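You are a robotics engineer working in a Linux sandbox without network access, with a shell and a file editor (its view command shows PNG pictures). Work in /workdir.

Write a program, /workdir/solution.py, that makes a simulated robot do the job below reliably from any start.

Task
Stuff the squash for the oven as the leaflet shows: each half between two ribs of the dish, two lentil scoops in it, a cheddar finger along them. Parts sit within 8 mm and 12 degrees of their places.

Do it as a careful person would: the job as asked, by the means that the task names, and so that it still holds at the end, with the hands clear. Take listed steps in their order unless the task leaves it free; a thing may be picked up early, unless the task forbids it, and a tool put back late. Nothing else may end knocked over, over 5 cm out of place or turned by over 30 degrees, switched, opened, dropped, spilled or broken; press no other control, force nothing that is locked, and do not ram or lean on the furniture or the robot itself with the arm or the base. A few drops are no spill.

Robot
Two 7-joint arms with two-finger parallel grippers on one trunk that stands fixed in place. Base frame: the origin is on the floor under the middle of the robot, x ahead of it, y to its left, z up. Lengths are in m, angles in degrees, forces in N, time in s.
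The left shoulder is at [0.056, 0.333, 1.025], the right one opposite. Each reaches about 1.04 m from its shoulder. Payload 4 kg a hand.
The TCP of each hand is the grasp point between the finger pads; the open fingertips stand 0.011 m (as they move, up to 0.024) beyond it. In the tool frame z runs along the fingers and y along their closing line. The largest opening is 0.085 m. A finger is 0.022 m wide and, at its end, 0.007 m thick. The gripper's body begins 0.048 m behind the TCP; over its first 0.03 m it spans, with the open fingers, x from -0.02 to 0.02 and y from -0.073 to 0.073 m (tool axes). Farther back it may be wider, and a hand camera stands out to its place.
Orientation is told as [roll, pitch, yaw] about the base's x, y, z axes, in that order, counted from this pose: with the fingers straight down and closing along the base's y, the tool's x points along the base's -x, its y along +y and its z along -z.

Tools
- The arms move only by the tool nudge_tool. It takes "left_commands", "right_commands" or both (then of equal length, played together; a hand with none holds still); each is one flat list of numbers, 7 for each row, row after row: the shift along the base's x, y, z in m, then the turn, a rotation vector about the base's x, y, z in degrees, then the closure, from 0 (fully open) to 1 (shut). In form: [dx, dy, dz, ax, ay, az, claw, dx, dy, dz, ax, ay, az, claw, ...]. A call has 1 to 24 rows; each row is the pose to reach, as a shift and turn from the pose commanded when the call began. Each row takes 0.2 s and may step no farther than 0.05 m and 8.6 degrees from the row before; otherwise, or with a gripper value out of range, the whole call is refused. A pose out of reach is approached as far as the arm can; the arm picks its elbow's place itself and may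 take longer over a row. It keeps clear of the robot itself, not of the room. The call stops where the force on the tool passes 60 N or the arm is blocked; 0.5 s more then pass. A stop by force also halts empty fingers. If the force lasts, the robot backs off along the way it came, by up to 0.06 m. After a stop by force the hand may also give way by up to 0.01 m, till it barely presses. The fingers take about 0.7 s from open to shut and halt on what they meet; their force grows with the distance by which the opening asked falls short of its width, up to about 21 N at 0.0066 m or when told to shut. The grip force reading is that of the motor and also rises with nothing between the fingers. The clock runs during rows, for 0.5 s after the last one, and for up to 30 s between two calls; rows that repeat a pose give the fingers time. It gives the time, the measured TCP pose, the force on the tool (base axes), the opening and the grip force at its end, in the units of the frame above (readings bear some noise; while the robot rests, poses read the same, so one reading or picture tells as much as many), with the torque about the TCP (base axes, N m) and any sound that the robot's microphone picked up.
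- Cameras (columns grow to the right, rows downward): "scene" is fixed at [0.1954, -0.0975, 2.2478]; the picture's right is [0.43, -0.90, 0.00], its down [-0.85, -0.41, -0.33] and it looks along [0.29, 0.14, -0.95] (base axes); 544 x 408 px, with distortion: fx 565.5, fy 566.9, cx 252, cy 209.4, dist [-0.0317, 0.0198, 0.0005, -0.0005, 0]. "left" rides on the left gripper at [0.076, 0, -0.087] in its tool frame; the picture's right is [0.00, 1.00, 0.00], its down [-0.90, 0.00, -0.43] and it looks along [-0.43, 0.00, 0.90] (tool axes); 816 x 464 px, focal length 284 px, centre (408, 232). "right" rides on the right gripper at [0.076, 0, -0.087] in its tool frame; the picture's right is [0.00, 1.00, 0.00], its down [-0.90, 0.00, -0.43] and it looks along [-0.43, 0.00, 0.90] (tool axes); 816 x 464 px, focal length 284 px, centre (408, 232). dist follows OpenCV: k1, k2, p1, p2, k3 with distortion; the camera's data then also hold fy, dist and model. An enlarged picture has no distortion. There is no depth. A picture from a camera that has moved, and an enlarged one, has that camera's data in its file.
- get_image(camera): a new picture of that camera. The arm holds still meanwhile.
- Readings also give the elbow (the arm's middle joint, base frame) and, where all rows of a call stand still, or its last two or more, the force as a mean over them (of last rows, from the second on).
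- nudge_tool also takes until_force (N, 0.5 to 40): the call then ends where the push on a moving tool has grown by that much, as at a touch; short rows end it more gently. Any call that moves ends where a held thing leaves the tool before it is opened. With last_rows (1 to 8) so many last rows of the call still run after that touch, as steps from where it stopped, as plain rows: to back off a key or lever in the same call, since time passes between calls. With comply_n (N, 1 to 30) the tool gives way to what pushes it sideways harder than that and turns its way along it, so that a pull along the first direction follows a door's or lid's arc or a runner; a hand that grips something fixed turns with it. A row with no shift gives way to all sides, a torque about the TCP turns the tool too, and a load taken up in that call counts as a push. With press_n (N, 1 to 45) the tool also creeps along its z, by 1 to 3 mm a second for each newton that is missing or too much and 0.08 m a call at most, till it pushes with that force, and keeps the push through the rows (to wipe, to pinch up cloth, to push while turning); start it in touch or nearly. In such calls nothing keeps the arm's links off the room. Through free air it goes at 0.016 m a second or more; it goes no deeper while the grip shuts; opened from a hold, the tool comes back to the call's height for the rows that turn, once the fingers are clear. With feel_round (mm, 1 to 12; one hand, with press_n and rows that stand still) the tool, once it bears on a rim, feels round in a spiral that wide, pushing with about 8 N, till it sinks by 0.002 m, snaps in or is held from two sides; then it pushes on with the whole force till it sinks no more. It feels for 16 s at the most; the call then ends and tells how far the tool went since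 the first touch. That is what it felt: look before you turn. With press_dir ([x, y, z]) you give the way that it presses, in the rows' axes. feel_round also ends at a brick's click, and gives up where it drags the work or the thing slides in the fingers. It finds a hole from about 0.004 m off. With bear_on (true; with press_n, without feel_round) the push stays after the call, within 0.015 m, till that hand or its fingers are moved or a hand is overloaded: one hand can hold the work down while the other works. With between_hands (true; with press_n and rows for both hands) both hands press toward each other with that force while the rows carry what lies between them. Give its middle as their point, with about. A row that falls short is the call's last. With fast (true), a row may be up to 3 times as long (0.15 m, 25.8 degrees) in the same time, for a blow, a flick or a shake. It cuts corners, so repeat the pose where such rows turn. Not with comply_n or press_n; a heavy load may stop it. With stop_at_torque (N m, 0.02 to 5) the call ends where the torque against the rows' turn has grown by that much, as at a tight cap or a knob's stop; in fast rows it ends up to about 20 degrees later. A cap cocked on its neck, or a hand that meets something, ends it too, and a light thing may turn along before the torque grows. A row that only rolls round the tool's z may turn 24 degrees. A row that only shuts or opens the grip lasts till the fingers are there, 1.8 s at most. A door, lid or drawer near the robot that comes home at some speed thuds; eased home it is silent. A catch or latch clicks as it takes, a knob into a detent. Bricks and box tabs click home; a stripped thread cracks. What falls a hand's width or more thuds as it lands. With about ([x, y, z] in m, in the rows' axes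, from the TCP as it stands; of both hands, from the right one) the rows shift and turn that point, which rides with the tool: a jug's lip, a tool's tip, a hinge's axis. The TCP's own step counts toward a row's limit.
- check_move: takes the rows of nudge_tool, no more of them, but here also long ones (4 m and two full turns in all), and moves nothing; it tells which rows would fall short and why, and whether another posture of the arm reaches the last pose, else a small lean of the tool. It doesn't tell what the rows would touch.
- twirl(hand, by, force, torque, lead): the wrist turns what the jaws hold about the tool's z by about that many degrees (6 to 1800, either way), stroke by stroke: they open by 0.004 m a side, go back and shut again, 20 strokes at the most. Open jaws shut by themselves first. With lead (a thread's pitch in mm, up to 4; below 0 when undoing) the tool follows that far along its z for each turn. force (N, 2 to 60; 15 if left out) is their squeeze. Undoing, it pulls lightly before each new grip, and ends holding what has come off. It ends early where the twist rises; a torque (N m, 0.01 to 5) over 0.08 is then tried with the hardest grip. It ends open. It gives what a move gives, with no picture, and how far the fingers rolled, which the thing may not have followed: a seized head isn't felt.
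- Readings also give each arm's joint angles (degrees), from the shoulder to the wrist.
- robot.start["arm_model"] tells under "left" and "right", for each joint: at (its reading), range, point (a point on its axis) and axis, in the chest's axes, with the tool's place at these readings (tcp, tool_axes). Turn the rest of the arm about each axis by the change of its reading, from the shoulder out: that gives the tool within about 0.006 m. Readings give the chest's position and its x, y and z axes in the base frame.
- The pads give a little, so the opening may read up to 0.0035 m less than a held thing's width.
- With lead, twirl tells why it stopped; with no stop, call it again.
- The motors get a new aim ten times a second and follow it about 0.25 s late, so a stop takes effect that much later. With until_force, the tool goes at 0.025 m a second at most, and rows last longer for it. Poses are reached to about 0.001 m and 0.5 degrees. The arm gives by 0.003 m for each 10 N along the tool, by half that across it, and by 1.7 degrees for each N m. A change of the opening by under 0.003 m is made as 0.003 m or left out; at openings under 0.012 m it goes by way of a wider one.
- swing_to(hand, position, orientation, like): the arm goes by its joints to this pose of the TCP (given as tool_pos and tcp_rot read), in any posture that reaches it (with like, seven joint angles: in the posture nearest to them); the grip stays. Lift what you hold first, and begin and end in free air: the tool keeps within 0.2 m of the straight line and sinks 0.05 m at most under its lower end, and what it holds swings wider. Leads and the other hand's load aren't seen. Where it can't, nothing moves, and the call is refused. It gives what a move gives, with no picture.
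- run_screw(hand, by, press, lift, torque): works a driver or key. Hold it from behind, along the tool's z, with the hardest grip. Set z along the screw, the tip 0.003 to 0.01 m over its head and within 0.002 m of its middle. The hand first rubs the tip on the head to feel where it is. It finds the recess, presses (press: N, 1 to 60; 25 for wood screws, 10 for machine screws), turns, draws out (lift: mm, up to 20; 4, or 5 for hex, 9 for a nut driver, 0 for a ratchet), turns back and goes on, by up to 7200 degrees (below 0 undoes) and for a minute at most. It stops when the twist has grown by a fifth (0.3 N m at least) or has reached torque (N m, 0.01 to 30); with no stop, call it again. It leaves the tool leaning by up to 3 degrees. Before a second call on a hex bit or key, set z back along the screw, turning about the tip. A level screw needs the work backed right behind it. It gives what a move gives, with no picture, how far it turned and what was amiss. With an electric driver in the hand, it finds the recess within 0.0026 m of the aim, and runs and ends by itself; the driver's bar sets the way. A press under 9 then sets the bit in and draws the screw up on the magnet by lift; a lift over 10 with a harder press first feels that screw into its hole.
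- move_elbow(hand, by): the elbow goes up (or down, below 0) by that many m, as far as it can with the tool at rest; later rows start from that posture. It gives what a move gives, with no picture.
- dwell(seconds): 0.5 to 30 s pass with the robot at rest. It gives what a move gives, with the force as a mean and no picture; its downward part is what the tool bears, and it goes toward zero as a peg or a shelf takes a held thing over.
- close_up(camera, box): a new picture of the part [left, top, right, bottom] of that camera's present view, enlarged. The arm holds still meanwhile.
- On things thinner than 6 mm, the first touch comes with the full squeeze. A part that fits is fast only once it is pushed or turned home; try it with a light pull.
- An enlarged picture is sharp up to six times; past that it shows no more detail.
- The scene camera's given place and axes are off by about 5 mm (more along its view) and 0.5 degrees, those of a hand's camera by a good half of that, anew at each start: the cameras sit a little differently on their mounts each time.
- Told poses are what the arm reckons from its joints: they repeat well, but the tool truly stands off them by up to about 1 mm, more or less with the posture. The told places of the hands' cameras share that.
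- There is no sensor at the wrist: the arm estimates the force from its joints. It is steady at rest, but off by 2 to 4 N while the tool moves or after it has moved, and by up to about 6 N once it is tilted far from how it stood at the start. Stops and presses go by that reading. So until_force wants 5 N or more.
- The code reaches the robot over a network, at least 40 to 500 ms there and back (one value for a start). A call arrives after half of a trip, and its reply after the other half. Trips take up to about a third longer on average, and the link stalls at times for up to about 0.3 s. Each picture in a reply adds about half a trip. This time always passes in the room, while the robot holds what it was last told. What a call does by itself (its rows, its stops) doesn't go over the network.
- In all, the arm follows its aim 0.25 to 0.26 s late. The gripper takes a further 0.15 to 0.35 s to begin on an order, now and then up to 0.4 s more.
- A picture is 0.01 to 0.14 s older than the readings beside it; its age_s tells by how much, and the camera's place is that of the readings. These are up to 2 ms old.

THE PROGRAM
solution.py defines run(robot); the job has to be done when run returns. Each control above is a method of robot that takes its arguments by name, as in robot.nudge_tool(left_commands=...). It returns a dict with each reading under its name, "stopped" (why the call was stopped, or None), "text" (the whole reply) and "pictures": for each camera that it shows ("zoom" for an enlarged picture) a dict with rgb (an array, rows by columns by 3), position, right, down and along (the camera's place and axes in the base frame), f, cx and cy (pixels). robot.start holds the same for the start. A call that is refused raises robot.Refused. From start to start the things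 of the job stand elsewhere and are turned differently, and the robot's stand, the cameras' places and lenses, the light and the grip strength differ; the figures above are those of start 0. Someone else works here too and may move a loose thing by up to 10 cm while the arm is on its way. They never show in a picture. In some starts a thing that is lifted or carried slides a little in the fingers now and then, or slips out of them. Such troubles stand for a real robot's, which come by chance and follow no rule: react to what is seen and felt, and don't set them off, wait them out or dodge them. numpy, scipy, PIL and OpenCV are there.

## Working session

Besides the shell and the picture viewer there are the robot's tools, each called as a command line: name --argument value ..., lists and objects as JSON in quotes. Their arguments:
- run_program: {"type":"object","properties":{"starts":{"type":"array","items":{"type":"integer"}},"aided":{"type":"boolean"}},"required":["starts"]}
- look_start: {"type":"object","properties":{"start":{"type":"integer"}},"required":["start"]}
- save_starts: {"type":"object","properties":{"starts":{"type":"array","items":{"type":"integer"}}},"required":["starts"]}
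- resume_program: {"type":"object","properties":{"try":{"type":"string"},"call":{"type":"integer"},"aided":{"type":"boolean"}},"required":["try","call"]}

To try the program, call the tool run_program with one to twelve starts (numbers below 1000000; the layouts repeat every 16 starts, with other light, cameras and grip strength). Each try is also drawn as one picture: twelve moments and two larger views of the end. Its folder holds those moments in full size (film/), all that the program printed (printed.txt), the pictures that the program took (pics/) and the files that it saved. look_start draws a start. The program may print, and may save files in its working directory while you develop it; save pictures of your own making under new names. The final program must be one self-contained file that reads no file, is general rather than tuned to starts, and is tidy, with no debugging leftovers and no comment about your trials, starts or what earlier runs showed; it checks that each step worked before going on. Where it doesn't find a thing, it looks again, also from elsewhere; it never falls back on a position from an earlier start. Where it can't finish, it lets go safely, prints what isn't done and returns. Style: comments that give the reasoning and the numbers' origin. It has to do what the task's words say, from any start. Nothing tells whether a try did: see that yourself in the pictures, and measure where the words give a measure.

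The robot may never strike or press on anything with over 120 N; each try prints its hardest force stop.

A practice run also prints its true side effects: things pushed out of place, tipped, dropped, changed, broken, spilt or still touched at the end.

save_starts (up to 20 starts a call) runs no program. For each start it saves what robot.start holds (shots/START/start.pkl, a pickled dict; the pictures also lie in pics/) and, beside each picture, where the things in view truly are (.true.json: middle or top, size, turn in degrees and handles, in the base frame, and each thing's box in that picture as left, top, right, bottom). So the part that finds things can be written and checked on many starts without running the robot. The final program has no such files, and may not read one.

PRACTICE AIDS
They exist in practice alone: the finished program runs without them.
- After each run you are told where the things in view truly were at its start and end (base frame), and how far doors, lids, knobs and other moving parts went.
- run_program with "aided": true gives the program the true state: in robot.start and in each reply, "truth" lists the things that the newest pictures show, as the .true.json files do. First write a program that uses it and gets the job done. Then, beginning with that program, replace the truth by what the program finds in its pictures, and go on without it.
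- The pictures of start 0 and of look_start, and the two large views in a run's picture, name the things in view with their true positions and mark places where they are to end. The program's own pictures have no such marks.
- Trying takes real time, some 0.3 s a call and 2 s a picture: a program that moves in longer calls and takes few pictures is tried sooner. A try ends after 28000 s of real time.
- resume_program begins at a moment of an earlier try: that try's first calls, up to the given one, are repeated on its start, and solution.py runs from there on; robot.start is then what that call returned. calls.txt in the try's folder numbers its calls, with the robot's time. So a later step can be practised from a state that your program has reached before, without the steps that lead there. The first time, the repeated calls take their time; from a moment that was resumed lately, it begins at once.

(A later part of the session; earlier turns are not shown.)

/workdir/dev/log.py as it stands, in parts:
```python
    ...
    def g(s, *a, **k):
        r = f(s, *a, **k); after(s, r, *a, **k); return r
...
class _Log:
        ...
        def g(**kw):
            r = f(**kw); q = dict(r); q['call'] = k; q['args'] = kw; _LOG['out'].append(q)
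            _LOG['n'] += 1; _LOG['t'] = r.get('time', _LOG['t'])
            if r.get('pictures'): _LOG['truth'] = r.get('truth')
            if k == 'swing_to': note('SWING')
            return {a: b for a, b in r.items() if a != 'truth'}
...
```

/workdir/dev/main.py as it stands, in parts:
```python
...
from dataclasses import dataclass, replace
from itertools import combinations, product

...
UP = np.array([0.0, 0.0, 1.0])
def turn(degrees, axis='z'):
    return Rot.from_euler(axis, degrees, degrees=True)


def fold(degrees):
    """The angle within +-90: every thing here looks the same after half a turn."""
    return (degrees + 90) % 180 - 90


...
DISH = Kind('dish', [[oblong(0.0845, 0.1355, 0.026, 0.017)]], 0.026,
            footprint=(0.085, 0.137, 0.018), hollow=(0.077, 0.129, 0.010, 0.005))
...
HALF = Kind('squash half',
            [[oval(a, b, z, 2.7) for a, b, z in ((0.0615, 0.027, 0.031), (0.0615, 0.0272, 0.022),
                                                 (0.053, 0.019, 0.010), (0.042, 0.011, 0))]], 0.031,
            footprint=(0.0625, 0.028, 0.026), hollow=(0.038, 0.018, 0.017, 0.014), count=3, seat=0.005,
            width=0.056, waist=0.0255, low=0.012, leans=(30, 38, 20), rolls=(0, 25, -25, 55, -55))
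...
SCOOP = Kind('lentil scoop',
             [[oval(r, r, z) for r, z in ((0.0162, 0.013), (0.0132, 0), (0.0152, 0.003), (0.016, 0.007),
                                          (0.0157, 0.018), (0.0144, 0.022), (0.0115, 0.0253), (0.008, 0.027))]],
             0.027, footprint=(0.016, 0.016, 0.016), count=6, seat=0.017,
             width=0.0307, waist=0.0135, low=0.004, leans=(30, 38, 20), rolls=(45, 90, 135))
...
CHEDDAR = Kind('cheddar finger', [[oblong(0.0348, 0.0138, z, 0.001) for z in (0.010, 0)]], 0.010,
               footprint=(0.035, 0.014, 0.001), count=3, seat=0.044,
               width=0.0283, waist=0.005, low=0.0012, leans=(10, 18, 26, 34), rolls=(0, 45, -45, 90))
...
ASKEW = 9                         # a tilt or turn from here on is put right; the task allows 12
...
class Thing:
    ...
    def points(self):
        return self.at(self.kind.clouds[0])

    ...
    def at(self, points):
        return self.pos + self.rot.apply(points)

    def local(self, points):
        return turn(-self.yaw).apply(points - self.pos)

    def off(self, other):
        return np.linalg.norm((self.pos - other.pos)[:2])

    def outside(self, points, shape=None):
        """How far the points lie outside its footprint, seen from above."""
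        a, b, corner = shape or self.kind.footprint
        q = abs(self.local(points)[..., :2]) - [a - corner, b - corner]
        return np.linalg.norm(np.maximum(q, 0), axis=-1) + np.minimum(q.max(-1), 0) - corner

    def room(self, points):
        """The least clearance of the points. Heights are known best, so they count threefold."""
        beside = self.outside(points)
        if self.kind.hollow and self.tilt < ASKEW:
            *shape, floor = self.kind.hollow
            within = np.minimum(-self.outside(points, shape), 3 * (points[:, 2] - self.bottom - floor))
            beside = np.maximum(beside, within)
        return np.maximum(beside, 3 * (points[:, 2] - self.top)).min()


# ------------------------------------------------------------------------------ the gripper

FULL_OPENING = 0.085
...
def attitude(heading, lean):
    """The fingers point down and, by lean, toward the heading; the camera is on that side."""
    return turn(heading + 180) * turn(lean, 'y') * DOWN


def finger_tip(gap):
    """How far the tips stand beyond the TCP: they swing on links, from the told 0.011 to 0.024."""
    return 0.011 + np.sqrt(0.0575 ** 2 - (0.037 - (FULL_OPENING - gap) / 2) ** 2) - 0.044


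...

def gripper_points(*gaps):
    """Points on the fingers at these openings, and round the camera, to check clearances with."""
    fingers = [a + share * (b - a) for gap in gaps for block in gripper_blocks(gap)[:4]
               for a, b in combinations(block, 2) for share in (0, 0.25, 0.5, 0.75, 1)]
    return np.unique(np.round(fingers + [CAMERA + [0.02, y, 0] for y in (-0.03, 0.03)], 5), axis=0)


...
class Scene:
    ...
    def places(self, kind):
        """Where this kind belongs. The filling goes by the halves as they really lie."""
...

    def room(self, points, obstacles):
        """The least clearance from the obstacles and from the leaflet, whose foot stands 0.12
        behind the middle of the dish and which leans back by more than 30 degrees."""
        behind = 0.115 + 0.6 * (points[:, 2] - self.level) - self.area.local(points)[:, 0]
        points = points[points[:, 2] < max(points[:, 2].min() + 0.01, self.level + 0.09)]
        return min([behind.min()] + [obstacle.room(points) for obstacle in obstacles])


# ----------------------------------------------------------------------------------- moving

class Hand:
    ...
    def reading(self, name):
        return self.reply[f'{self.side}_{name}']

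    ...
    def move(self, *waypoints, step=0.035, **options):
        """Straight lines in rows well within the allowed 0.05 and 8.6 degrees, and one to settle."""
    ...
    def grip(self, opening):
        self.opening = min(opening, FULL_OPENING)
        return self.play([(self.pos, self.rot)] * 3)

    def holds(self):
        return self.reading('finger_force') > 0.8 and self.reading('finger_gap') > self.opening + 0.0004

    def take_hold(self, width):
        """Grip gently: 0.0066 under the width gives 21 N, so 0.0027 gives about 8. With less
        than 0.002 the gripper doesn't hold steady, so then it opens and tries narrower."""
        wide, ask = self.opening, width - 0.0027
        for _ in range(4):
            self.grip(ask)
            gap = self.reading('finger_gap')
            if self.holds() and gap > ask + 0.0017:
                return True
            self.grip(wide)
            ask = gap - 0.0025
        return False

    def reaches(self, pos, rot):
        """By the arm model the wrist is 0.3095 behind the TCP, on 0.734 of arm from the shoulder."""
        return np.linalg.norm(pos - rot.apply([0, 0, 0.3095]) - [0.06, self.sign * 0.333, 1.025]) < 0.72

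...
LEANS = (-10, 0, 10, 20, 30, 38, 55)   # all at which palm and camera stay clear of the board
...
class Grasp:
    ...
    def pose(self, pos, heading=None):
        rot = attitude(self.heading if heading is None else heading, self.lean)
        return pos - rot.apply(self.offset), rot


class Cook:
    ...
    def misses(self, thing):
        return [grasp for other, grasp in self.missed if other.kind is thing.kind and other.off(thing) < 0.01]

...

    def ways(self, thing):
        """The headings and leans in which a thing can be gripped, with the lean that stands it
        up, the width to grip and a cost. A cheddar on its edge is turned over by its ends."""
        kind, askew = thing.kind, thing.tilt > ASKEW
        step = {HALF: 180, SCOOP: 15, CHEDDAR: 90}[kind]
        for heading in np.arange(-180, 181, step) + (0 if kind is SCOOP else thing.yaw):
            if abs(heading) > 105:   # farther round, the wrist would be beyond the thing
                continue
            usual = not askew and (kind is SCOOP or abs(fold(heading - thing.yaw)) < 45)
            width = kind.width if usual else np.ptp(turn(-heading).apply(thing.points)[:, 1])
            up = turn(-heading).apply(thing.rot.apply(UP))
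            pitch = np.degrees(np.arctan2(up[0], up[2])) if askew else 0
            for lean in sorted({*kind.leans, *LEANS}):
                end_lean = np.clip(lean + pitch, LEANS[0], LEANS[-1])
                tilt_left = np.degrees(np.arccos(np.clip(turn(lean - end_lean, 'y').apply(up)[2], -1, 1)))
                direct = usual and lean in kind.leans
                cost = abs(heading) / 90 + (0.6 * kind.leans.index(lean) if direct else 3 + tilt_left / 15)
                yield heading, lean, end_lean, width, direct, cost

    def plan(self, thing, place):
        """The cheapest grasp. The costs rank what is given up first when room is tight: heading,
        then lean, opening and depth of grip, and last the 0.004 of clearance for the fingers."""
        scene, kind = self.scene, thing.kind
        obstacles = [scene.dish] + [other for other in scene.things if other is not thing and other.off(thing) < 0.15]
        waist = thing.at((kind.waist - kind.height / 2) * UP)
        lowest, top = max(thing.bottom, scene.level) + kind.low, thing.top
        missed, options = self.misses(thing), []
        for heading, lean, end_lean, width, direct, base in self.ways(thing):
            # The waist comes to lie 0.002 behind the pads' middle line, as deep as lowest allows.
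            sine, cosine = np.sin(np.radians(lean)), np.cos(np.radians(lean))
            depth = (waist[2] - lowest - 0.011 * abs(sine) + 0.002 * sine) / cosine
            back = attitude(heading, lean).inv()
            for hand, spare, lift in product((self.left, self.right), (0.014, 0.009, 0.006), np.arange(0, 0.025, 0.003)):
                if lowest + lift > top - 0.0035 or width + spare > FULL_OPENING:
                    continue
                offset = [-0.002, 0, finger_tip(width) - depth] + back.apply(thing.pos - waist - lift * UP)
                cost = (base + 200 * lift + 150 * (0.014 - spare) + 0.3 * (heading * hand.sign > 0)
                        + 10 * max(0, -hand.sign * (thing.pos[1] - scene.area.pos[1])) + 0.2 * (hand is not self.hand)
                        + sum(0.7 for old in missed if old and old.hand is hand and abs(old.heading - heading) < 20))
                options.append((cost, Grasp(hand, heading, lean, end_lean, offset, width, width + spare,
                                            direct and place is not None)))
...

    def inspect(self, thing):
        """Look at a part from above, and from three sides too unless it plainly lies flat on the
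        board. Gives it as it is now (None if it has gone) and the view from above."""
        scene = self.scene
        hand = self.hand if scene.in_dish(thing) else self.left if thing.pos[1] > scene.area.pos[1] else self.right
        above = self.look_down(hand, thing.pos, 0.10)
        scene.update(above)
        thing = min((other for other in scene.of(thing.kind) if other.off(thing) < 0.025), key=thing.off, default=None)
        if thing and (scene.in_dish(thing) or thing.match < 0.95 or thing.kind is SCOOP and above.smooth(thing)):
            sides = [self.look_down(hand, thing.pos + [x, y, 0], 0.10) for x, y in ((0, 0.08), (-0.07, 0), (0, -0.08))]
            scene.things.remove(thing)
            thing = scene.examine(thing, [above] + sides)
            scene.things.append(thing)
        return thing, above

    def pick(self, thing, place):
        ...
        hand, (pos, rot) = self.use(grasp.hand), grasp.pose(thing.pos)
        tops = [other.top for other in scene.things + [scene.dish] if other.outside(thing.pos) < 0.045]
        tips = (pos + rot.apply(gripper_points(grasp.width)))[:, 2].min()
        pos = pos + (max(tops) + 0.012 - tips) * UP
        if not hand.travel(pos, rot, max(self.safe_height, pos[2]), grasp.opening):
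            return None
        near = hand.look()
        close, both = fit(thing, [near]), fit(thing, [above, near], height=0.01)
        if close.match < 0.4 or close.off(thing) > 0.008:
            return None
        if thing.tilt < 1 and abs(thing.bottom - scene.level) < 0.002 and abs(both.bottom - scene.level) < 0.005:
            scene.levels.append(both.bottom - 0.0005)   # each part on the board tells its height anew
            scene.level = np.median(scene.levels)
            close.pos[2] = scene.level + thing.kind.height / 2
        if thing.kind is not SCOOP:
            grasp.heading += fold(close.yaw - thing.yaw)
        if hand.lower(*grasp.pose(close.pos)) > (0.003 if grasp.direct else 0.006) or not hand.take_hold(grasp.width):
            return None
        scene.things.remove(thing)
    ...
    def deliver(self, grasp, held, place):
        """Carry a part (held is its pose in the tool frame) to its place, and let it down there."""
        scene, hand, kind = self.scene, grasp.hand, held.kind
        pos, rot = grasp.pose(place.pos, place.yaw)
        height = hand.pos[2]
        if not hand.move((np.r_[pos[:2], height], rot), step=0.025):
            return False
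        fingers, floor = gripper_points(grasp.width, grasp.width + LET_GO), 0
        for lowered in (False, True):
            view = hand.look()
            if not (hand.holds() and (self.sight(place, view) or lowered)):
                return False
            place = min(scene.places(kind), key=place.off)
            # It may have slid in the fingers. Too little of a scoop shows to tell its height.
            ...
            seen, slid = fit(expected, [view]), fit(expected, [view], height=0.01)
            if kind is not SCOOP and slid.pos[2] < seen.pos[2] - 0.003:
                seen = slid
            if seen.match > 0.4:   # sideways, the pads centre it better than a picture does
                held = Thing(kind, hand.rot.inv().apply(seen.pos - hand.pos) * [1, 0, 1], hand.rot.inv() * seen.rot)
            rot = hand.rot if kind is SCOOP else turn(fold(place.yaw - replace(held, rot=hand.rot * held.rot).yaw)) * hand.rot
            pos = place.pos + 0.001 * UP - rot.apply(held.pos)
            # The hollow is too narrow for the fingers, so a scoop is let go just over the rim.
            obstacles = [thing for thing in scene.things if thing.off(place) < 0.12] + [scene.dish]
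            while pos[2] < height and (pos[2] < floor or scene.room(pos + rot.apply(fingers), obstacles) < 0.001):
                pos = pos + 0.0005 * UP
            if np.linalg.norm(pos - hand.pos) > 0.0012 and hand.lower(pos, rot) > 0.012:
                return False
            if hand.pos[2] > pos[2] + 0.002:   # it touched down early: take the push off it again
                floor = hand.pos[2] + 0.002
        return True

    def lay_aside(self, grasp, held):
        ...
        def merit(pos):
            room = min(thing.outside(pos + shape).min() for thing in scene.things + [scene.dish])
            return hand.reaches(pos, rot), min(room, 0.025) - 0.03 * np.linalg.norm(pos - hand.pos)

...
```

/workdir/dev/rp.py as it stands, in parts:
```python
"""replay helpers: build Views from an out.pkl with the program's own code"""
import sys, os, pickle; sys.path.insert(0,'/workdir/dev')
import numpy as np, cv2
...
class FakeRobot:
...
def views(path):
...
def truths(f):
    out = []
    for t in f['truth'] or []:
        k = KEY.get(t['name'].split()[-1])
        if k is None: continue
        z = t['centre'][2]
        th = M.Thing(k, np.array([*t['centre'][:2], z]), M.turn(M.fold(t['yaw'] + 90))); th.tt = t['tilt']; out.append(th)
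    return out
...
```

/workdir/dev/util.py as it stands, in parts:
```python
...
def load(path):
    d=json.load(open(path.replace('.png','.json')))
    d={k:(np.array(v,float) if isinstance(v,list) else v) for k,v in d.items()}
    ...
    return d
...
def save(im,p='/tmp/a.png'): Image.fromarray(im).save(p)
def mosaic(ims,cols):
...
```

run_program --starts '[40,41,42,44]' --aided true

```text
start 40: the program ran to its end; ended at 1535 s after 931 calls; force stops 0; side effects: none; picture: runs/020_start40/film.png
truly, at the start (base frame, m): hollow squash half middle [0.662, 0.405, 0.775], turned -90.0 degrees; lentil stuffing scoop middle [0.697, -0.145, 0.773], turned -90.0 degrees; lentil stuffing scoop middle [0.622, -0.145, 0.773], turned -90.0 degrees; cheddar finger middle [0.537, 0.359, 0.765], turned 56.0 degrees; hollow squash half middle [0.662, 0.322, 0.775], turned -90.0 degrees; lentil stuffing scoop middle [0.684, -0.215, 0.773], turned -159.0 degrees; lentil stuffing scoop middle [0.622, -0.215, 0.773], turned -90.0 degrees; cheddar finger middle [0.552, 0.26, 0.765], turned 0.0 degrees; hollow squash half middle [0.662, 0.239, 0.775], turned -90.0 degrees; lentil stuffing scoop middle [0.697, -0.285, 0.773], turned -90.0 degrees; lentil stuffing scoop middle [0.622, -0.285, 0.773], turned -90.0 degrees; cheddar finger middle [0.552, -0.215, 0.765], turned 0.0 degrees; ribbed oven dish middle [0.644, 0.05, 0.773], turned -90.0 degrees; walnut carving board middle [0.622, 0.05, 0.755], turned -90.0 degrees; dinner fork middle [0.855, 0.217, 0.772], turned 19.0 degrees
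truly, at the end (base frame, m): hollow squash half middle [0.644, 0.047, 0.78], turned -89.0 degrees; lentil stuffing scoop middle [0.625, 0.131, 0.79], turned -90.0 degrees; lentil stuffing scoop middle [0.66, 0.132, 0.79], turned -90.0 degrees; cheddar finger middle [0.644, 0.131, 0.809], turned 90.0 degrees; hollow squash half middle [0.643, -0.033, 0.78], turned -90.0 degrees; lentil stuffing scoop middle [0.662, -0.033, 0.79], turned -17.0 degrees; lentil stuffing scoop middle [0.658, 0.049, 0.79], turned -89.0 degrees; cheddar finger middle [0.646, 0.047, 0.809], turned 91.0 degrees; hollow squash half middle [0.643, 0.131, 0.78], turned -90.0 degrees; lentil stuffing scoop middle [0.626, 0.047, 0.79], turned -89.0 degrees; lentil stuffing scoop middle [0.625, -0.033, 0.79], turned -90.0 degrees; cheddar finger middle [0.644, -0.033, 0.809], turned -90.0 degrees; cream side plate middle [0.649, 0.607, 0.76], turned -22.0 degrees
All three halves are stuffed.
calls 931 troubles 21 drops 7 max tilt 0

start 41: the program ran to its end; ended at 1245 s after 642 calls; force stops 0; side effects: none; picture: runs/020_start41/film.png
truly, at the start (base frame, m): hollow squash half middle [0.662, 0.405, 0.775], turned -90.0 degrees; lentil stuffing scoop middle [0.689, -0.152, 0.773], turned 116.0 degrees; lentil stuffing scoop middle [0.633, -0.157, 0.773], turned -67.0 degrees; cheddar finger middle [0.552, 0.375, 0.765], turned 0.0 degrees; hollow squash half middle [0.662, 0.322, 0.775], turned -90.0 degrees; lentil stuffing scoop middle [0.697, -0.215, 0.773], turned -90.0 degrees; lentil stuffing scoop middle [0.635, -0.21, 0.773], turned -7.0 degrees; cheddar finger middle [0.566, 0.244, 0.765], turned -10.0 degrees; hollow squash half middle [0.662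, 0.239, 0.775], turned -90.0 degrees; lentil stuffing scoop middle [0.697, -0.285, 0.773], turned -90.0 degrees; lentil stuffing scoop middle [0.622, -0.285, 0.773], turned -90.0 degrees; cheddar finger middle [0.552, -0.215, 0.765], turned 0.0 degrees; ribbed oven dish middle [0.644, 0.05, 0.773], turned -90.0 degrees; walnut carving board middle [0.622, 0.05, 0.755], turned -90.0 degrees
truly, at the end (base frame, m): hollow squash half middle [0.643, 0.132, 0.78], turned -90.0 degrees; lentil stuffing scoop middle [0.659, 0.132, 0.79], turned 114.0 degrees; lentil stuffing scoop middle [0.625, 0.132, 0.79], turned -165.0 degrees; cheddar finger middle [0.552, 0.375, 0.765], turned 0.0 degrees; hollow squash half middle [0.643, 0.049, 0.78], turned -90.0 degrees; lentil stuffing scoop middle [0.625, 0.051, 0.79], turned 166.0 degrees; lentil stuffing scoop middle [0.657, 0.05, 0.79], turned -10.0 degrees; cheddar finger middle [0.566, 0.244, 0.765], turned -9.0 degrees; hollow squash half middle [0.644, -0.031, 0.78], turned -91.0 degrees; lentil stuffing scoop middle [0.63, -0.031, 0.792], turned -77.0 degrees; lentil stuffing scoop middle [0.622, -0.285, 0.773], turned -90.0 degrees; cheddar finger middle [0.552, -0.215, 0.765], turned 0.0 degrees; cream side plate middle [0.65, 0.631, 0.76], turned 16.0 degrees
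Not in place: 2 x lentil scoop, 3 x cheddar finger
calls 642 troubles 16 drops 5 max tilt 88

start 42: the program ran to its end; ended at 1596 s after 753 calls; force stops 0; side effects: none; picture: runs/020_start42/film.png
truly, at the start (base frame, m): hollow squash half middle [0.712, 0.405, 0.775], turned -90.0 degrees; lentil stuffing scoop middle [0.747, -0.145, 0.773], turned -90.0 degrees; lentil stuffing scoop middle [0.672, -0.145, 0.773], turned -90.0 degrees; cheddar finger middle [0.602, 0.375, 0.765], turned 0.0 degrees; hollow squash half middle [0.712, 0.322, 0.775], turned -90.0 degrees; lentil stuffing scoop middle [0.747, -0.215, 0.773], turned -90.0 degrees; lentil stuffing scoop middle [0.672, -0.215, 0.773], turned -90.0 degrees; cheddar finger middle [0.602, 0.26, 0.765], turned 0.0 degrees; hollow squash half middle [0.712, 0.239, 0.775], turned -90.0 degrees; lentil stuffing scoop middle [0.734, -0.269, 0.773], turned -128.0 degrees; lentil stuffing scoop middle [0.672, -0.285, 0.773], turned -90.0 degrees; cheddar finger middle [0.593, -0.217, 0.765], turned -161.0 degrees; walnut carving board middle [0.672, 0.05, 0.755], turned -90.0 degrees; ribbed oven dish middle [0.694, 0.05, 0.773], turned -90.0 degrees
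truly, at the end (base frame, m): hollow squash half middle [0.691, 0.047, 0.78], turned -91.0 degrees; lentil stuffing scoop middle [0.756, 0.099, 0.78], turned -160.0 degrees; lentil stuffing scoop middle [0.675, 0.134, 0.79], turned -41.0 degrees; cheddar finger middle [0.602, 0.375, 0.765], turned 0.0 degrees; hollow squash half middle [0.693, 0.134, 0.78], turned -89.0 degrees; lentil stuffing scoop middle [0.71, 0.133, 0.79], turned -76.0 degrees; lentil stuffing scoop middle [0.714, -0.032, 0.79], turned 97.0 degrees; cheddar finger middle [0.602, 0.26, 0.765], turned 0.0 degrees; hollow squash half middle [0.693, -0.032, 0.78], turned -91.0 degrees; lentil stuffing scoop middle [0.704, 0.049, 0.79], turned -126.0 degrees; lentil stuffing scoop middle [0.671, 0.048, 0.79], turned -94.0 degrees; cheddar finger middle [0.593, -0.217, 0.765], turned -161.0 degrees; cream side plate middle [0.754, 0.612, 0.76], turned -7.0 degrees
Not in place: 1 x lentil scoop, 3 x cheddar finger
calls 753 troubles 17 drops 6 max tilt 88

start 44: the program ran to its end; ended at 1994 s after 988 calls; force stops 0; side effects: sq cheese1 on the floor; picture: runs/020_start44/film.png
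truly, at the start (base frame, m): hollow squash half middle [0.662, 0.305, 0.775], turned -90.0 degrees; lentil stuffing scoop middle [0.697, -0.245, 0.773], turned -90.0 degrees; lentil stuffing scoop middle [0.622, -0.245, 0.773], turned -90.0 degrees; cheddar finger middle [0.552, 0.275, 0.765], turned 0.0 degrees; hollow squash half middle [0.662, 0.222, 0.775], turned -90.0 degrees; lentil stuffing scoop middle [0.697, -0.315, 0.773], turned -90.0 degrees; lentil stuffing scoop middle [0.613, -0.305, 0.773], turned 131.0 degrees; cheddar finger middle [0.552, 0.16, 0.765], turned 0.0 degrees; hollow squash half middle [0.662, 0.139, 0.775], turned -90.0 degrees; lentil stuffing scoop middle [0.697, -0.385, 0.773], turned -90.0 degrees; lentil stuffing scoop middle [0.622, -0.385, 0.773], turned -90.0 degrees; cheddar finger middle [0.552, -0.315, 0.765], turned 0.0 degrees; ribbed oven dish middle [0.644, -0.05, 0.773], turned -90.0 degrees; walnut carving board middle [0.622, -0.05, 0.755], turned -90.0 degrees; dinner fork middle [0.855, 0.117, 0.772], turned 19.0 degrees
truly, at the end (base frame, m): hollow squash half middle [0.756, 0.258, 0.78], turned -168.0 degrees; lentil stuffing scoop middle [0.601, 0.207, 0.79], turned 160.0 degrees; lentil stuffing scoop middle [0.761, 0.242, 0.79], turned -71.0 degrees; cheddar finger middle [0.55, 0.333, 0.765], turned 15.0 degrees; hollow squash half middle [0.678, 0.24, 0.78], turned -169.0 degrees; lentil stuffing scoop middle [0.652, -0.3, 0.773], turned -90.0 degrees; lentil stuffing scoop middle [0.752, 0.276, 0.79], turned 57.0 degrees; cheddar finger middle [0.389, 0.205, 0.005], turned 92.0 degrees; hollow squash half middle [0.597, 0.224, 0.78], turned -169.0 degrees; lentil stuffing scoop middle [0.697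, -0.385, 0.773], turned -90.0 degrees; lentil stuffing scoop middle [0.622, -0.385, 0.773], turned -90.0 degrees; cheddar finger middle [0.552, -0.315, 0.765], turned 0.0 degrees; cream side plate middle [0.658, 0.532, 0.76], turned -5.0 degrees
Not in place: 3 x lentil scoop, 3 x cheddar finger
calls 988 troubles 27 drops 6 max tilt 0
```

```bash
cd /workdir; cat > dev/lg.sh <<'E'
#!/bin/bash
# lg.sh run a b : compact log
awk -v a=$2 -v b=$3 '$1>=a && $1<=b' runs/$1/log.txt | grep -v -E "calibrate|examined" | sed -E 's/^([0-9]+ [0-9]+s survey [A-Za-z]+ <dish [0-9.-]+ [0-9.-]+).*/\1/; s/ off\[.*\]\]/]/; s/ s[01]\.[0-9]+//g; s/^([0-9]+) [0-9]+s/\1/; s/^([0-9]+ done).*/\1/' | cut -c1-${4:-130} | grep -v -E "^[0-9]+ (TROUBLE|picked|NOPICK)"
E
chmod +x dev/lg.sh; grep -E " survey " runs/020_start44/log.txt | sed -E 's/^([0-9]+) [0-9]+s survey [A-Za-z]+ <dish ([0-9.-]+ [0-9.-]+).*/\1:\2/' | tr '\n' ' '
```

```text
16:646.0 -50.0 39:644.7 -49.5 62:643.3 -51.3 85:643.6 -51.2 147:644.4 -49.8 178:644.6 -49.6 200:643.6 -51.5 234:676.8 241.7 258:677.4 239.4 285:678.0 239.6 321:678.1 239.9 356:677.8 239.4 436:678.0 239.7 470:677.9 239.8 508:677.6 239.4 543:677.9 239.3 588:677.0 238.4 622:678.0 239.6 662:677.6 239.5 706:676.7 238.3 732:676.2 238.4 758:676.6 238.1 784:676.7 238.1 810:676.6 238.1 836:676.9 238.1 862:676.5 238.1 888:676.5 238.2 914:676.9 237.8 950:677.7 239.1 974:676.6 238.1 
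```

```bash
cd /workdir; dev/lg.sh 020_start44 179 236 170; awk '$1>=200 && $1<=222' runs/020_start44/log.txt | grep -E "examined|picked|plan" | cut -c1-150; python3 - <<'E'
import sys; sys.path.insert(0,'/workdir/dev')
from rp import *
V=[f for f in views('/workdir/runs/020_start44/out.pkl') if 200<f['n']<226]
ims=[]
for f in V[:6]:
    im=cv2.resize(f['pic']['rgb'],None,fx=0.62,fy=0.62,interpolation=cv2.INTER_AREA); cv2.putText(im,str(f['n']),(5,20),0,0.6,(255,0,255),2); ims.append(im)
save(mosaic(ims,3))
E
```

```text
180 inspect <scoop 701.6 -247.6 773.6 y3.8 t0 m1.00 err -0.4 -0.6 0.6>
180 plan [right h0 l30>30 w30.7 o45 direct]
184 grip 0.0307 0.028 0.0308 5.8
186 FAKE 0.0308 5 13
186 stopped right FAKE DROP 0.6 3.3 2.4 [-14.4, 93.2, 0.7] [42.0, 45.9, 19.5, 89.2, 3.4, 20.6, -34.5]
186 NODELIVER
200 survey False <dish 643.6 -51.5
208 inspect <scoop 705.4 -91.2 779.9 y-8.7 t83 m0.83 err 1.4 0.8 -0.1 TILT88>
208 plan [right h90 l0>55 w33.0 o47 ASIDE]
214 grip 0.03301 0.03031 0.0356 18.3
215 stopped right stopped in row 3 (right hand): the held thing left the tool; 4 2.8 -4.2 [5.6, -1.1, 27.6] [18.4, 66.6, -7.2, 37.1, 6.4, 77.5, 67.1]
217 stopped right None -1.5 2.1 -7.8 [-18.6, 90.4, 0.9] [33.9, 79.0, 5.4, 3.5, -5.6, 97.3, -1.3]
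219 stopped right stopped in row 11 (right hand): the force on the tool change -3.7 1 -2.6 [-1.3, 3.3, -11.7] [81.2, 75.0, 54.7, 73.9, -1.2, 17.6, -72.0]
220 LAID [644.7, 163.5, 801.1]
234 survey False <dish 676.8 241.7
200 378s examined <scoop 706.0 -93.6 781.7 y61.5 t58 m0.82 s1.00 err 2.0 -1.6 1.7 TILT88>
208 389s examined <scoop 705.4 -91.2 779.9 y-8.7 t83 m0.83 s1.00 err 1.4 0.8 -0.1 TILT88>
208 389s plan [right h90 l0>55 w33.0 o47 ASIDE off[-2.0, 0.0, 10.8]]
214 411s picked <scoop 703.6 -90.1 779.9 y-11.8 t83 m0.51 s1.00 err -0.4 1.9 -0.1 TILT88>
```

View /tmp/a.png

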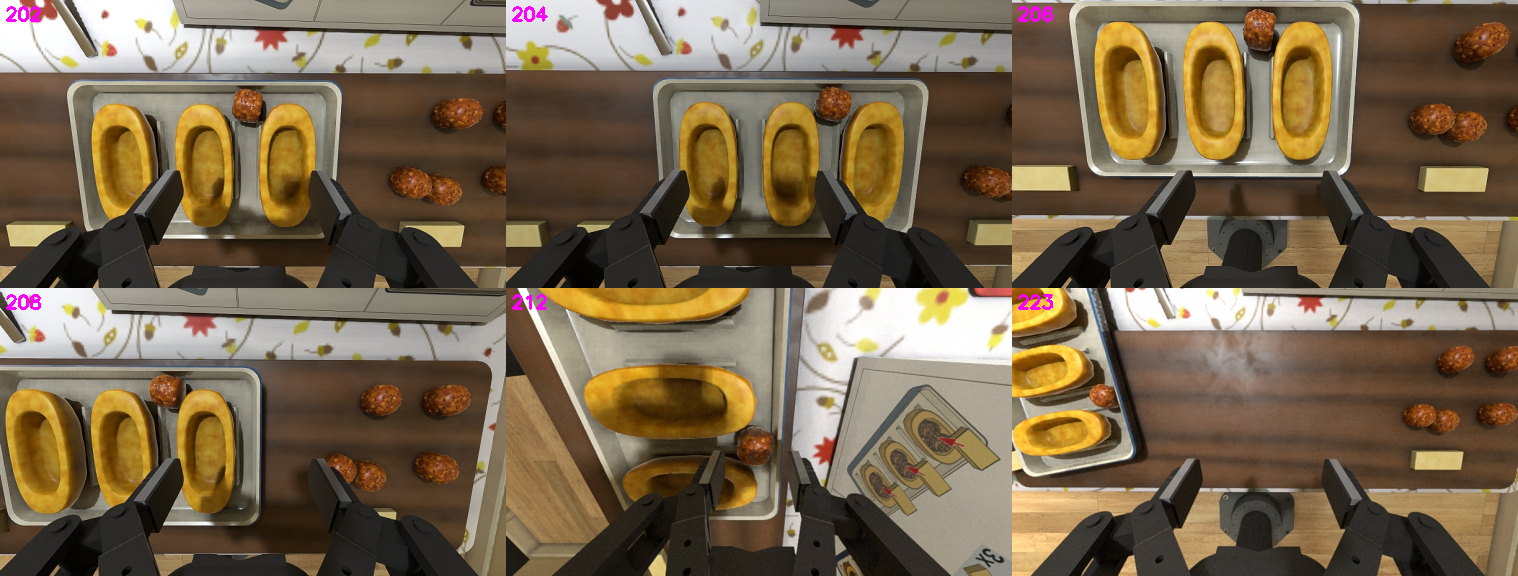

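```bash
cd /workdir; dev/lg.sh 020_start41 95 650 120 | grep -E "FAKE 0|TILT|ASIDE|NO|stopped.*(None|force|left the)|LAID" | cut -c1-110 | head -60; echo; dev/lg.sh 020_start42 95 760 120 | grep -E "FAKE 0|TILT|ASIDE|NO|stopped.*(None|force|left the)|LAID" | cut -c1-110 | tail -32
```

```text
116 FAKE 0.0304 3 13
116 NODELIVER
138 inspect <scoop 632.5 -75.2 798.4 y-25.4 t58 m0.96 err 1.5 -1.2 -0.6 TILT59>
138 plan [right h90 l55>-3 w32.5 o47 ASIDE]
144 stopped right stopped in row 3 (right hand): the held thing left the tool; -2.7 -0.3 0 [-0.1, 0.1, -0.1] [
153 LAID [654.6, -142.1, 787.9]
210 FAKE 0.0307 7 12
210 NODELIVER
232 inspect <scoop 642.3 -35.0 792.2 y10.2 t88 m0.78 err 0.3 -1.0 0.2 TILT88>
232 plan [right h90 l55>-10 w33.2 o39 ASIDE]
243 FAKE 0.0307 11 24
244 LAID [633.7, -136.7, 847.5]
269 inspect <scoop 668.9 -212.4 774.6 y-78.3 t85 m0.99 err -0.1 0.6 -0.4 TILT88>
269 plan [right h15 l55>-10 w32.3 o46 ASIDE]
279 LAID [656.9, -201.3, 796.0]
322 FAKE 0.0307 6 12
322 NODELIVER
346 inspect <scoop 658.7 -189.6 774.3 y-9.6 t87 m0.98 err -0.3 0.4 -0.7 TILT88>
346 plan [right h75 l-10>55 w32.6 o47 ASIDE]
359 LAID [641.1, -171.6, 789.5]
383 FAKE 0.0299 4 7
383 NODELIVER
405 plan [right h0 l10>-0 w32.4 o46 ASIDE]
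412 stopped right stopped in row 3 (right hand): the held thing left the tool; -0.5 -3.2 0.5 [0.1, -0.2, -0.4]
435 inspect <scoop 634.7 -32.2 792.2 y-66.1 t79 m0.87 err 1.7 -0.2 -0.8 TILT88>
435 plan [right h30 l-10>55 w32.4 o46 ASIDE]
461 inspect <scoop 634.6 -32.1 792.3 y-63.3 t79 m0.87 err 1.6 -0.1 -0.7 TILT88>
461 plan [right h30 l-10>55 w32.4 o46 ASIDE]
487 inspect <scoop 634.6 -32.2 792.4 y-61.9 t78 m0.87 err 1.6 -0.2 -0.6 TILT88>
487 plan [right h0 l-10>55 w35.0 o49 ASIDE]
499 stopped right stopped in row 3 (right hand): the held thing left the tool; -0.2 -1.9 -1.6 [-0.5, 0.2, 13.9
521 inspect <scoop 635.0 -31.0 791.9 y-63.2 t78 m0.85 err 2.0 0.0 -0.1 TILT88>
521 plan [right h0 l-10>55 w34.9 o49 ASIDE]
533 stopped right stopped in row 3 (right hand): the held thing left the tool; 1.7 -1.3 -1.3 [-0.2, -0.7, 17.0
555 inspect <scoop 634.2 -30.4 791.9 y-71.9 t80 m0.85 err 1.2 -0.4 -0.1 TILT88>
555 plan [right h0 l-10>55 w34.7 o49 ASIDE]
565 stopped right stopped in row 3 (right hand): the held thing left the tool; 0.2 -1.8 -0.5 [0.0, 0.1, -0.2] 
568 NOGRIP 0.03466 0.04866 0.0484 0.1
590 inspect <scoop 631.6 -31.1 792.6 y-80.5 t84 m0.88 err 1.6 -1.1 0.6 TILT88>
590 plan [right h0 l-10>55 w32.8 o47 ASIDE]
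604 NOGRIP 0.03279 0.04679 0.0467 0.1

239 plan [right h90 l55>-10 w35.0 o49 ASIDE]
251 NOGRIP 0.03502 0.04902 0.0496 0.1
273 inspect <scoop 756.8 97.5 781.6 y23.9 t84 m0.85 err 0.8 -1.5 1.6 TILT88>
273 plan [left h-60 l10>55 w32.7 o47 ASIDE]
285 NOGRIP 0.03275 0.04675 0.0474 0.1
302 stopped right None 1.4 -1.7 -0.2 [0.4, 24.5, 0.0] [41.9, 79.0, 11.4, 1.5, 0.4, 85.7, -41.0]
307 inspect <scoop 756.9 98.3 780.6 y19.9 t83 m0.87 err 0.9 -0.7 0.6 TILT88>
307 plan [right h90 l55>-10 w34.7 o49 ASIDE]
319 NOGRIP 0.03467 0.04867 0.0486 0.1
341 inspect <scoop 757.1 97.5 780.8 y21.8 t84 m0.85 err 1.1 -1.5 0.8 TILT88>
341 plan [left h-75 l10>55 w32.7 o47 ASIDE]
352 NOGRIP 0.03273 0.04673 0.0474 0.1
389 FAKE 0.0304 5 15
389 NODELIVER
411 inspect <scoop 707.2 -31.3 793.1 y12.4 t85 m0.85 err 0.2 -0.3 1.1 TILT88>
411 plan [left h-75 l55>-10 w32.4 o46 ASIDE]
424 LAID [696.2, 254.4, 801.0]
494 FAKE 0.0304 7 15
494 NODELIVER
516 inspect <scoop 746.7 7.4 780.3 y-40.1 t174 m0.82 err 1.7 0.4 -0.7 TILT162>
516 plan [right h90 l55>-10 w32.3 o46 ASIDE]
528 stopped right stopped in row 5 (right hand): the held thing left the tool; -2.4 0.4 -3.5 [-0.6, 0.7, 2.1] 
549 inspect <scoop 742.9 7.2 780.3 y-18.4 t170 m0.78 err 1.9 -0.8 -0.7 TILT160>
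549 plan [right h90 l38>-10 w32.4 o46 ASIDE]
564 FAKE 0.0272 12 24
565 LAID [699.3, -137.5, 865.9]
588 inspect <scoop 703.1 -113.5 774.6 y-1.9 t180 m0.85 err 1.1 -0.5 1.6 TILT180>
588 plan [right h60 l55>-10 w32.4 o46 ASIDE]
598 LAID [678.4, -156.3, 797.7]
623 inspect <scoop 678.6 -155.6 775.3 y-88.8 t86 m1.00 err 0.6 0.4 0.3 TILT88>
623 plan [right h0 l55>-10 w32.4 o46 ASIDE]
635 LAID [676.5, -156.3, 796.9]
```

```bash
cd /workdir; cp dev/main.py dev/main_v3a.py; python3 - <<'E'
s=open('dev/main.py').read()
def rep(a,b):
    global s
    assert s.count(a)==1,a
    s=s.replace(a,b)
def between(a,b,new): rep(s[s.index(a):s.index(b)],new)
between('''    def room(self, points):
''','''# ------------------------------------------------------------------------------ the gripper''','''    def surface(self, points, margin):
        """The height of its surface under each point, were it wider by margin all round."""
        height = np.where(self.outside(points) < margin, self.top, 0)
        if self.kind.hollow and self.tilt < ASKEW:
            *shape, floor = self.kind.hollow
            height[self.outside(points, shape) < -margin] = self.bottom + floor
        return height


''')
between('''    def room(self, points, obstacles):''','''# ----------------------------------------------------------------------------------- moving''','''    def lift(self, points, obstacles, margin):
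        """By how much the points must rise to pass 0.001 over the obstacles, and over the leaflet,
        whose foot stands 0.12 behind the dish's middle and which leans back by over 30 degrees."""
        leaflet = self.level + (self.area.local(points)[:, 0] - 0.115) / 0.6
        surface = np.max([leaflet] + [obstacle.surface(points, margin) for obstacle in obstacles], 0)
        return max(0, (surface + 0.001 - points[:, 2]).max())


''')
between('''    def take_hold(self, width):''','''    def reaches(self, pos, rot):''','''    def take_hold(self, width):
        """Grip gently: 0.0066 under the width gives 21 N, so 0.0027 gives about 8. With less
        than 0.002 the gripper doesn't hold steady, so then it opens and tries narrower."""
        wide, ask = self.opening, width - 0.0027
        for _ in range(4):
            self.grip(ask)
            gap = self.reading('finger_gap')
            if self.holds() and ask + 0.0017 < gap < width + 0.002:
                return True
            self.grip(wide)
            if gap > width:   # something else is between the fingers as well
                return False
            ask = gap - 0.0025
        return False

''')
between('''    def ways(self, thing):''','''    def inspect(self, thing):''','''    def ways(self, thing):
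        """The headings and leans in which a thing can be gripped: with the width to grip, the lean
        that stands it up, and the tilt left then. A cheddar on its edge is turned by its ends."""
        kind, askew = thing.kind, thing.tilt > ASKEW
        step = {HALF: 180, SCOOP: 15, CHEDDAR: 90}[kind]
        for heading in np.arange(-180, 181, step) + (0 if kind is SCOOP else thing.yaw):
            if abs(heading) > 105:   # farther round, the wrist would be beyond the thing
                continue
            usual = not askew and (kind is SCOOP or abs(fold(heading - thing.yaw)) < 45)
            width = kind.width if usual or kind is HALF else np.ptp(turn(-heading).apply(thing.points)[:, 1])
            up = turn(-heading).apply(thing.rot.apply(UP))
            pitch = np.degrees(np.arctan2(up[0], up[2])) if askew else 0
            for lean in sorted({*kind.leans, *LEANS}):
                end_lean = np.clip(lean + pitch, LEANS[0], LEANS[-1])
                tilt_left = np.degrees(np.arccos(np.clip(turn(lean - end_lean, 'y').apply(up)[2], -1, 1)))
                yield heading, lean, width, end_lean, tilt_left, usual and lean in kind.leans

    def grasps(self, thing, place):
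        """Every grasp that has room, with a cost. The costs rank what is given up first where it
        is tight: heading, then lean and opening, then depth, and last the margin for the fingers."""
        scene, kind = self.scene, thing.kind
        obstacles = [scene.dish] + [other for other in scene.things if other is not thing and other.off(thing) < 0.15]
        waist = thing.at((kind.waist - kind.height / 2) * UP)
        lowest, top = max(thing.bottom, scene.level) + kind.low, thing.top
        for heading, lean, width, end_lean, tilt_left, direct in self.ways(thing):
            rot, direct = attitude(heading, lean), direct and place is not None
            side = -1 if lean < 0 else 1
            corner = rot.apply([-0.011 * side, 0, finger_tip(width)])   # the pads' lowest, from the TCP

            def tcp(level):
                """The waist lies in the middle of the wedge that opens above the corner."""
                ahead = min((max(waist[2] - level, 0) + 0.005) / np.tan(np.radians(45 + abs(lean))), 0.01)
                return np.r_[waist[:2], level] - turn(heading).apply([side * ahead, 0, 0]) - corner

            for spare, margin in product((0.014, 0.009, 0.006), (0.004, 0.001, -0.002)):
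                fingers = rot.apply(gripper_points(round(width, 3), round(width + spare, 3)))
                level = lowest + scene.lift(tcp(lowest) + fingers, obstacles, margin)
                if level > lowest:
                    level += scene.lift(tcp(level) + fingers, obstacles, margin)
                if level > top - 0.0035 or width + spare > FULL_OPENING:
                    continue
                # A grip that ends above the waist only just holds: it needs steep fingers, and no turn.
                weak = level > waist[2]
                cost = abs(heading) / 90 + 200 * (level - lowest) + 150 * (0.014 - spare) + 500 * (0.004 - margin)
                cost += 800 * (level - waist[2]) + abs(lean) / 20 if weak else 0
                cost += 0.6 * kind.leans.index(lean) if direct else 3 + (thing.tilt if weak else tilt_left) / 15
                offset = rot.inv().apply(thing.pos - tcp(level))
                for hand in (self.left, self.right):
                    yield cost, Grasp(hand, heading, lean, lean if weak else end_lean, offset, width, width + spare, direct)

    def plan(self, thing, place):
        """The cheapest grasp within reach: best with the hand on that side, and unlike any that failed."""
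        missed, beside = self.misses(thing), thing.pos[1] - self.scene.area.pos[1]

        def price(option):
            cost, grasp = option
            hand = grasp.hand
            return (cost + 10 * max(0, -hand.sign * beside) + 0.2 * (hand is not self.hand)
                    + 0.3 * (grasp.heading * hand.sign > 0)
                    + sum(1 for old in missed if old and abs(old.heading - grasp.heading) + abs(old.lean - grasp.lean) < 20))

        for _, grasp in sorted(self.grasps(thing, place), key=price):
            poses = [grasp.pose(thing.pos)] + ([grasp.pose(place.pos, place.yaw)] if grasp.direct else [])
            if all(grasp.hand.reaches(*pose) for pose in poses):
                return grasp
        return None

''')
rep('''def gripper_points(*gaps):''','''@lru_cache
def gripper_points(*gaps):''')
rep('from itertools import','from functools import lru_cache\nfrom itertools import')
rep('''        if close.match < 0.4 or close.off(thing) > 0.008:
            return None
''','''        if not grasp.direct:   # the views from all round told its pose better than this one can
            close = replace(thing, match=close.match + 0.2)
        if close.match < 0.4 or close.off(thing) > 0.008:
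            return None
''')
between('''            obstacles = [thing for thing in scene.things if thing.off(place) < 0.12]''','''            if np.linalg.norm(pos - hand.pos) > 0.0012''','''            obstacles = [thing for thing in scene.things if thing.off(place) < 0.12] + [scene.dish]
            pos[2] = max(pos[2] + scene.lift(pos + rot.apply(fingers), obstacles, 0.001), floor)
''')
rep('''        height = hand.pos[2]
        if not hand.move((np.r_[pos[:2], height], rot), step=0.025):''','''        if not hand.move((np.r_[pos[:2], hand.pos[2]], rot), step=0.025):''')
rep("min(room, 0.025) - 0.03","min(room, 0.015) - 0.03")
open('dev/main.py','w').write(s)
E
cat > dev/pl.py <<'E'
"""plan() on a scene taken from the truth of a recorded picture: pl.py run call"""
import sys,time; sys.path.insert(0,'/workdir/dev')
from rp import *
o=pickle.load(open('/workdir/runs/%s/out.pkl'%sys.argv[1],'rb')); n=int(sys.argv[2])
f=[f for f in views('/workdir/runs/%s/out.pkl'%sys.argv[1]) if f['n']<=n][-1]
c=Cook(FakeRobot(o[0])); T=truths(f); sc=c.scene; sc.dish=sc.area=next(t for t in T if t.kind is DISH); sc.things=[t for t in T if t.kind is not DISH]
for t in sc.things:
    if t.tt>9: t.rot=turn(float(sys.argv[3]) if len(sys.argv)>3 else t.yaw)*turn(t.tt,'x')
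for t in sc.things:
    t0=time.time(); g=c.plan(t,sc.places(t.kind)[1])
    if g:
        pos,rot=g.pose(t.pos); low=(pos+rot.apply(gripper_points(g.width)))[:,2].min()
        print(t.kind.name,t.pos.round(3),t.tt,g.hand.side,round(g.heading),g.lean,round(g.end_lean),round(g.width,4),round(g.opening,4),g.direct,(g.offset*1000).round(1),'low %.1f'%(1000*(low-t.pos[2])),'%.1fs'%(time.time()-t0))
    else: print(t.kind.name,t.pos.round(3),None)
E
python3 dev/pl.py 020_start44 204 80; python3 dev/pl.py 020_start41 429 -65 | grep scoop
```

```text
squash half [0.642 0.031 0.78 ] 0 left 0 30 30 0.056 0.07 True [-5.8 -0.  20.2] low -2.4 0.0s
lentil scoop [ 0.704 -0.092  0.78 ] 88 left -90 38 38 0.0303 0.0443 False [-14.8  -0.   29.6] low 7.0 1.1s
lentil scoop [ 0.62  -0.275  0.773] 0 right 75 30 30 0.0307 0.0447 True [-3.3  0.  17.7] low -9.0 0.8s
cheddar finger [0.552 0.275 0.765] 0 left -90 10 10 0.0283 0.0423 True [-4.3 -0.  21.2] low -3.8 0.1s
squash half [ 0.643 -0.05   0.78 ] 0 right 1 30 30 0.056 0.07 True [-5.  -0.  19.4] low -3.5 0.0s
lentil scoop [ 0.697 -0.315  0.773] 0 right 0 30 30 0.0307 0.0447 True [-3.3 -0.  17.7] low -9.0 0.5s
lentil scoop [ 0.613 -0.308  0.773] 0 right 75 30 30 0.0307 0.0447 True [-3.3  0.  17.7] low -9.0 0.7s
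cheddar finger [0.552 0.16  0.765] 0 left -90 10 10 0.0283 0.0423 True [-4.3 -0.  21.2] low -3.8 0.1s
squash half [ 0.643 -0.132  0.78 ] 0 right 0 30 30 0.056 0.07 True [-7.3 -0.  21.7] low -0.3 0.0s
lentil scoop [ 0.697 -0.385  0.773] 0 right 0 30 30 0.0307 0.0447 True [-3.3 -0.  17.7] low -9.0 0.4s
lentil scoop [ 0.622 -0.385  0.773] 0 right 0 30 30 0.0307 0.0447 True [-3.3 -0.  17.7] low -9.0 0.5s
cheddar finger [ 0.552 -0.315  0.765] 0 right 90 10 10 0.0283 0.0423 True [-4.3  0.  21.2] low -3.8 0.1s
lentil scoop [0.659 0.132 0.79 ] 0 left 0 30 30 0.0307 0.0447 True [-13.1  -0.   29.9] low 6.5 1.1s
lentil scoop [0.625 0.132 0.79 ] 0 left 0 30 30 0.0307 0.0447 True [-13.1  -0.   29.9] low 6.5 1.1s
lentil scoop [0.625 0.051 0.79 ] 0 left 0 30 30 0.0307 0.0447 True [-13.1  -0.   29.9] low 6.5 1.2s
lentil scoop [0.657 0.05  0.79 ] 0 left 0 30 30 0.0307 0.0447 True [-13.1  -0.   29.9] low 6.5 1.2s
lentil scoop [ 0.633 -0.032  0.793] 88 right 60 38 -10 0.0352 0.0412 False [-9.7  0.  22.8] low -1.1 1.0s
lentil scoop [ 0.622 -0.285  0.773] 0 right 0 30 30 0.0307 0.0447 True [-3.3 -0.  17.7] low -9.0 0.2s
```

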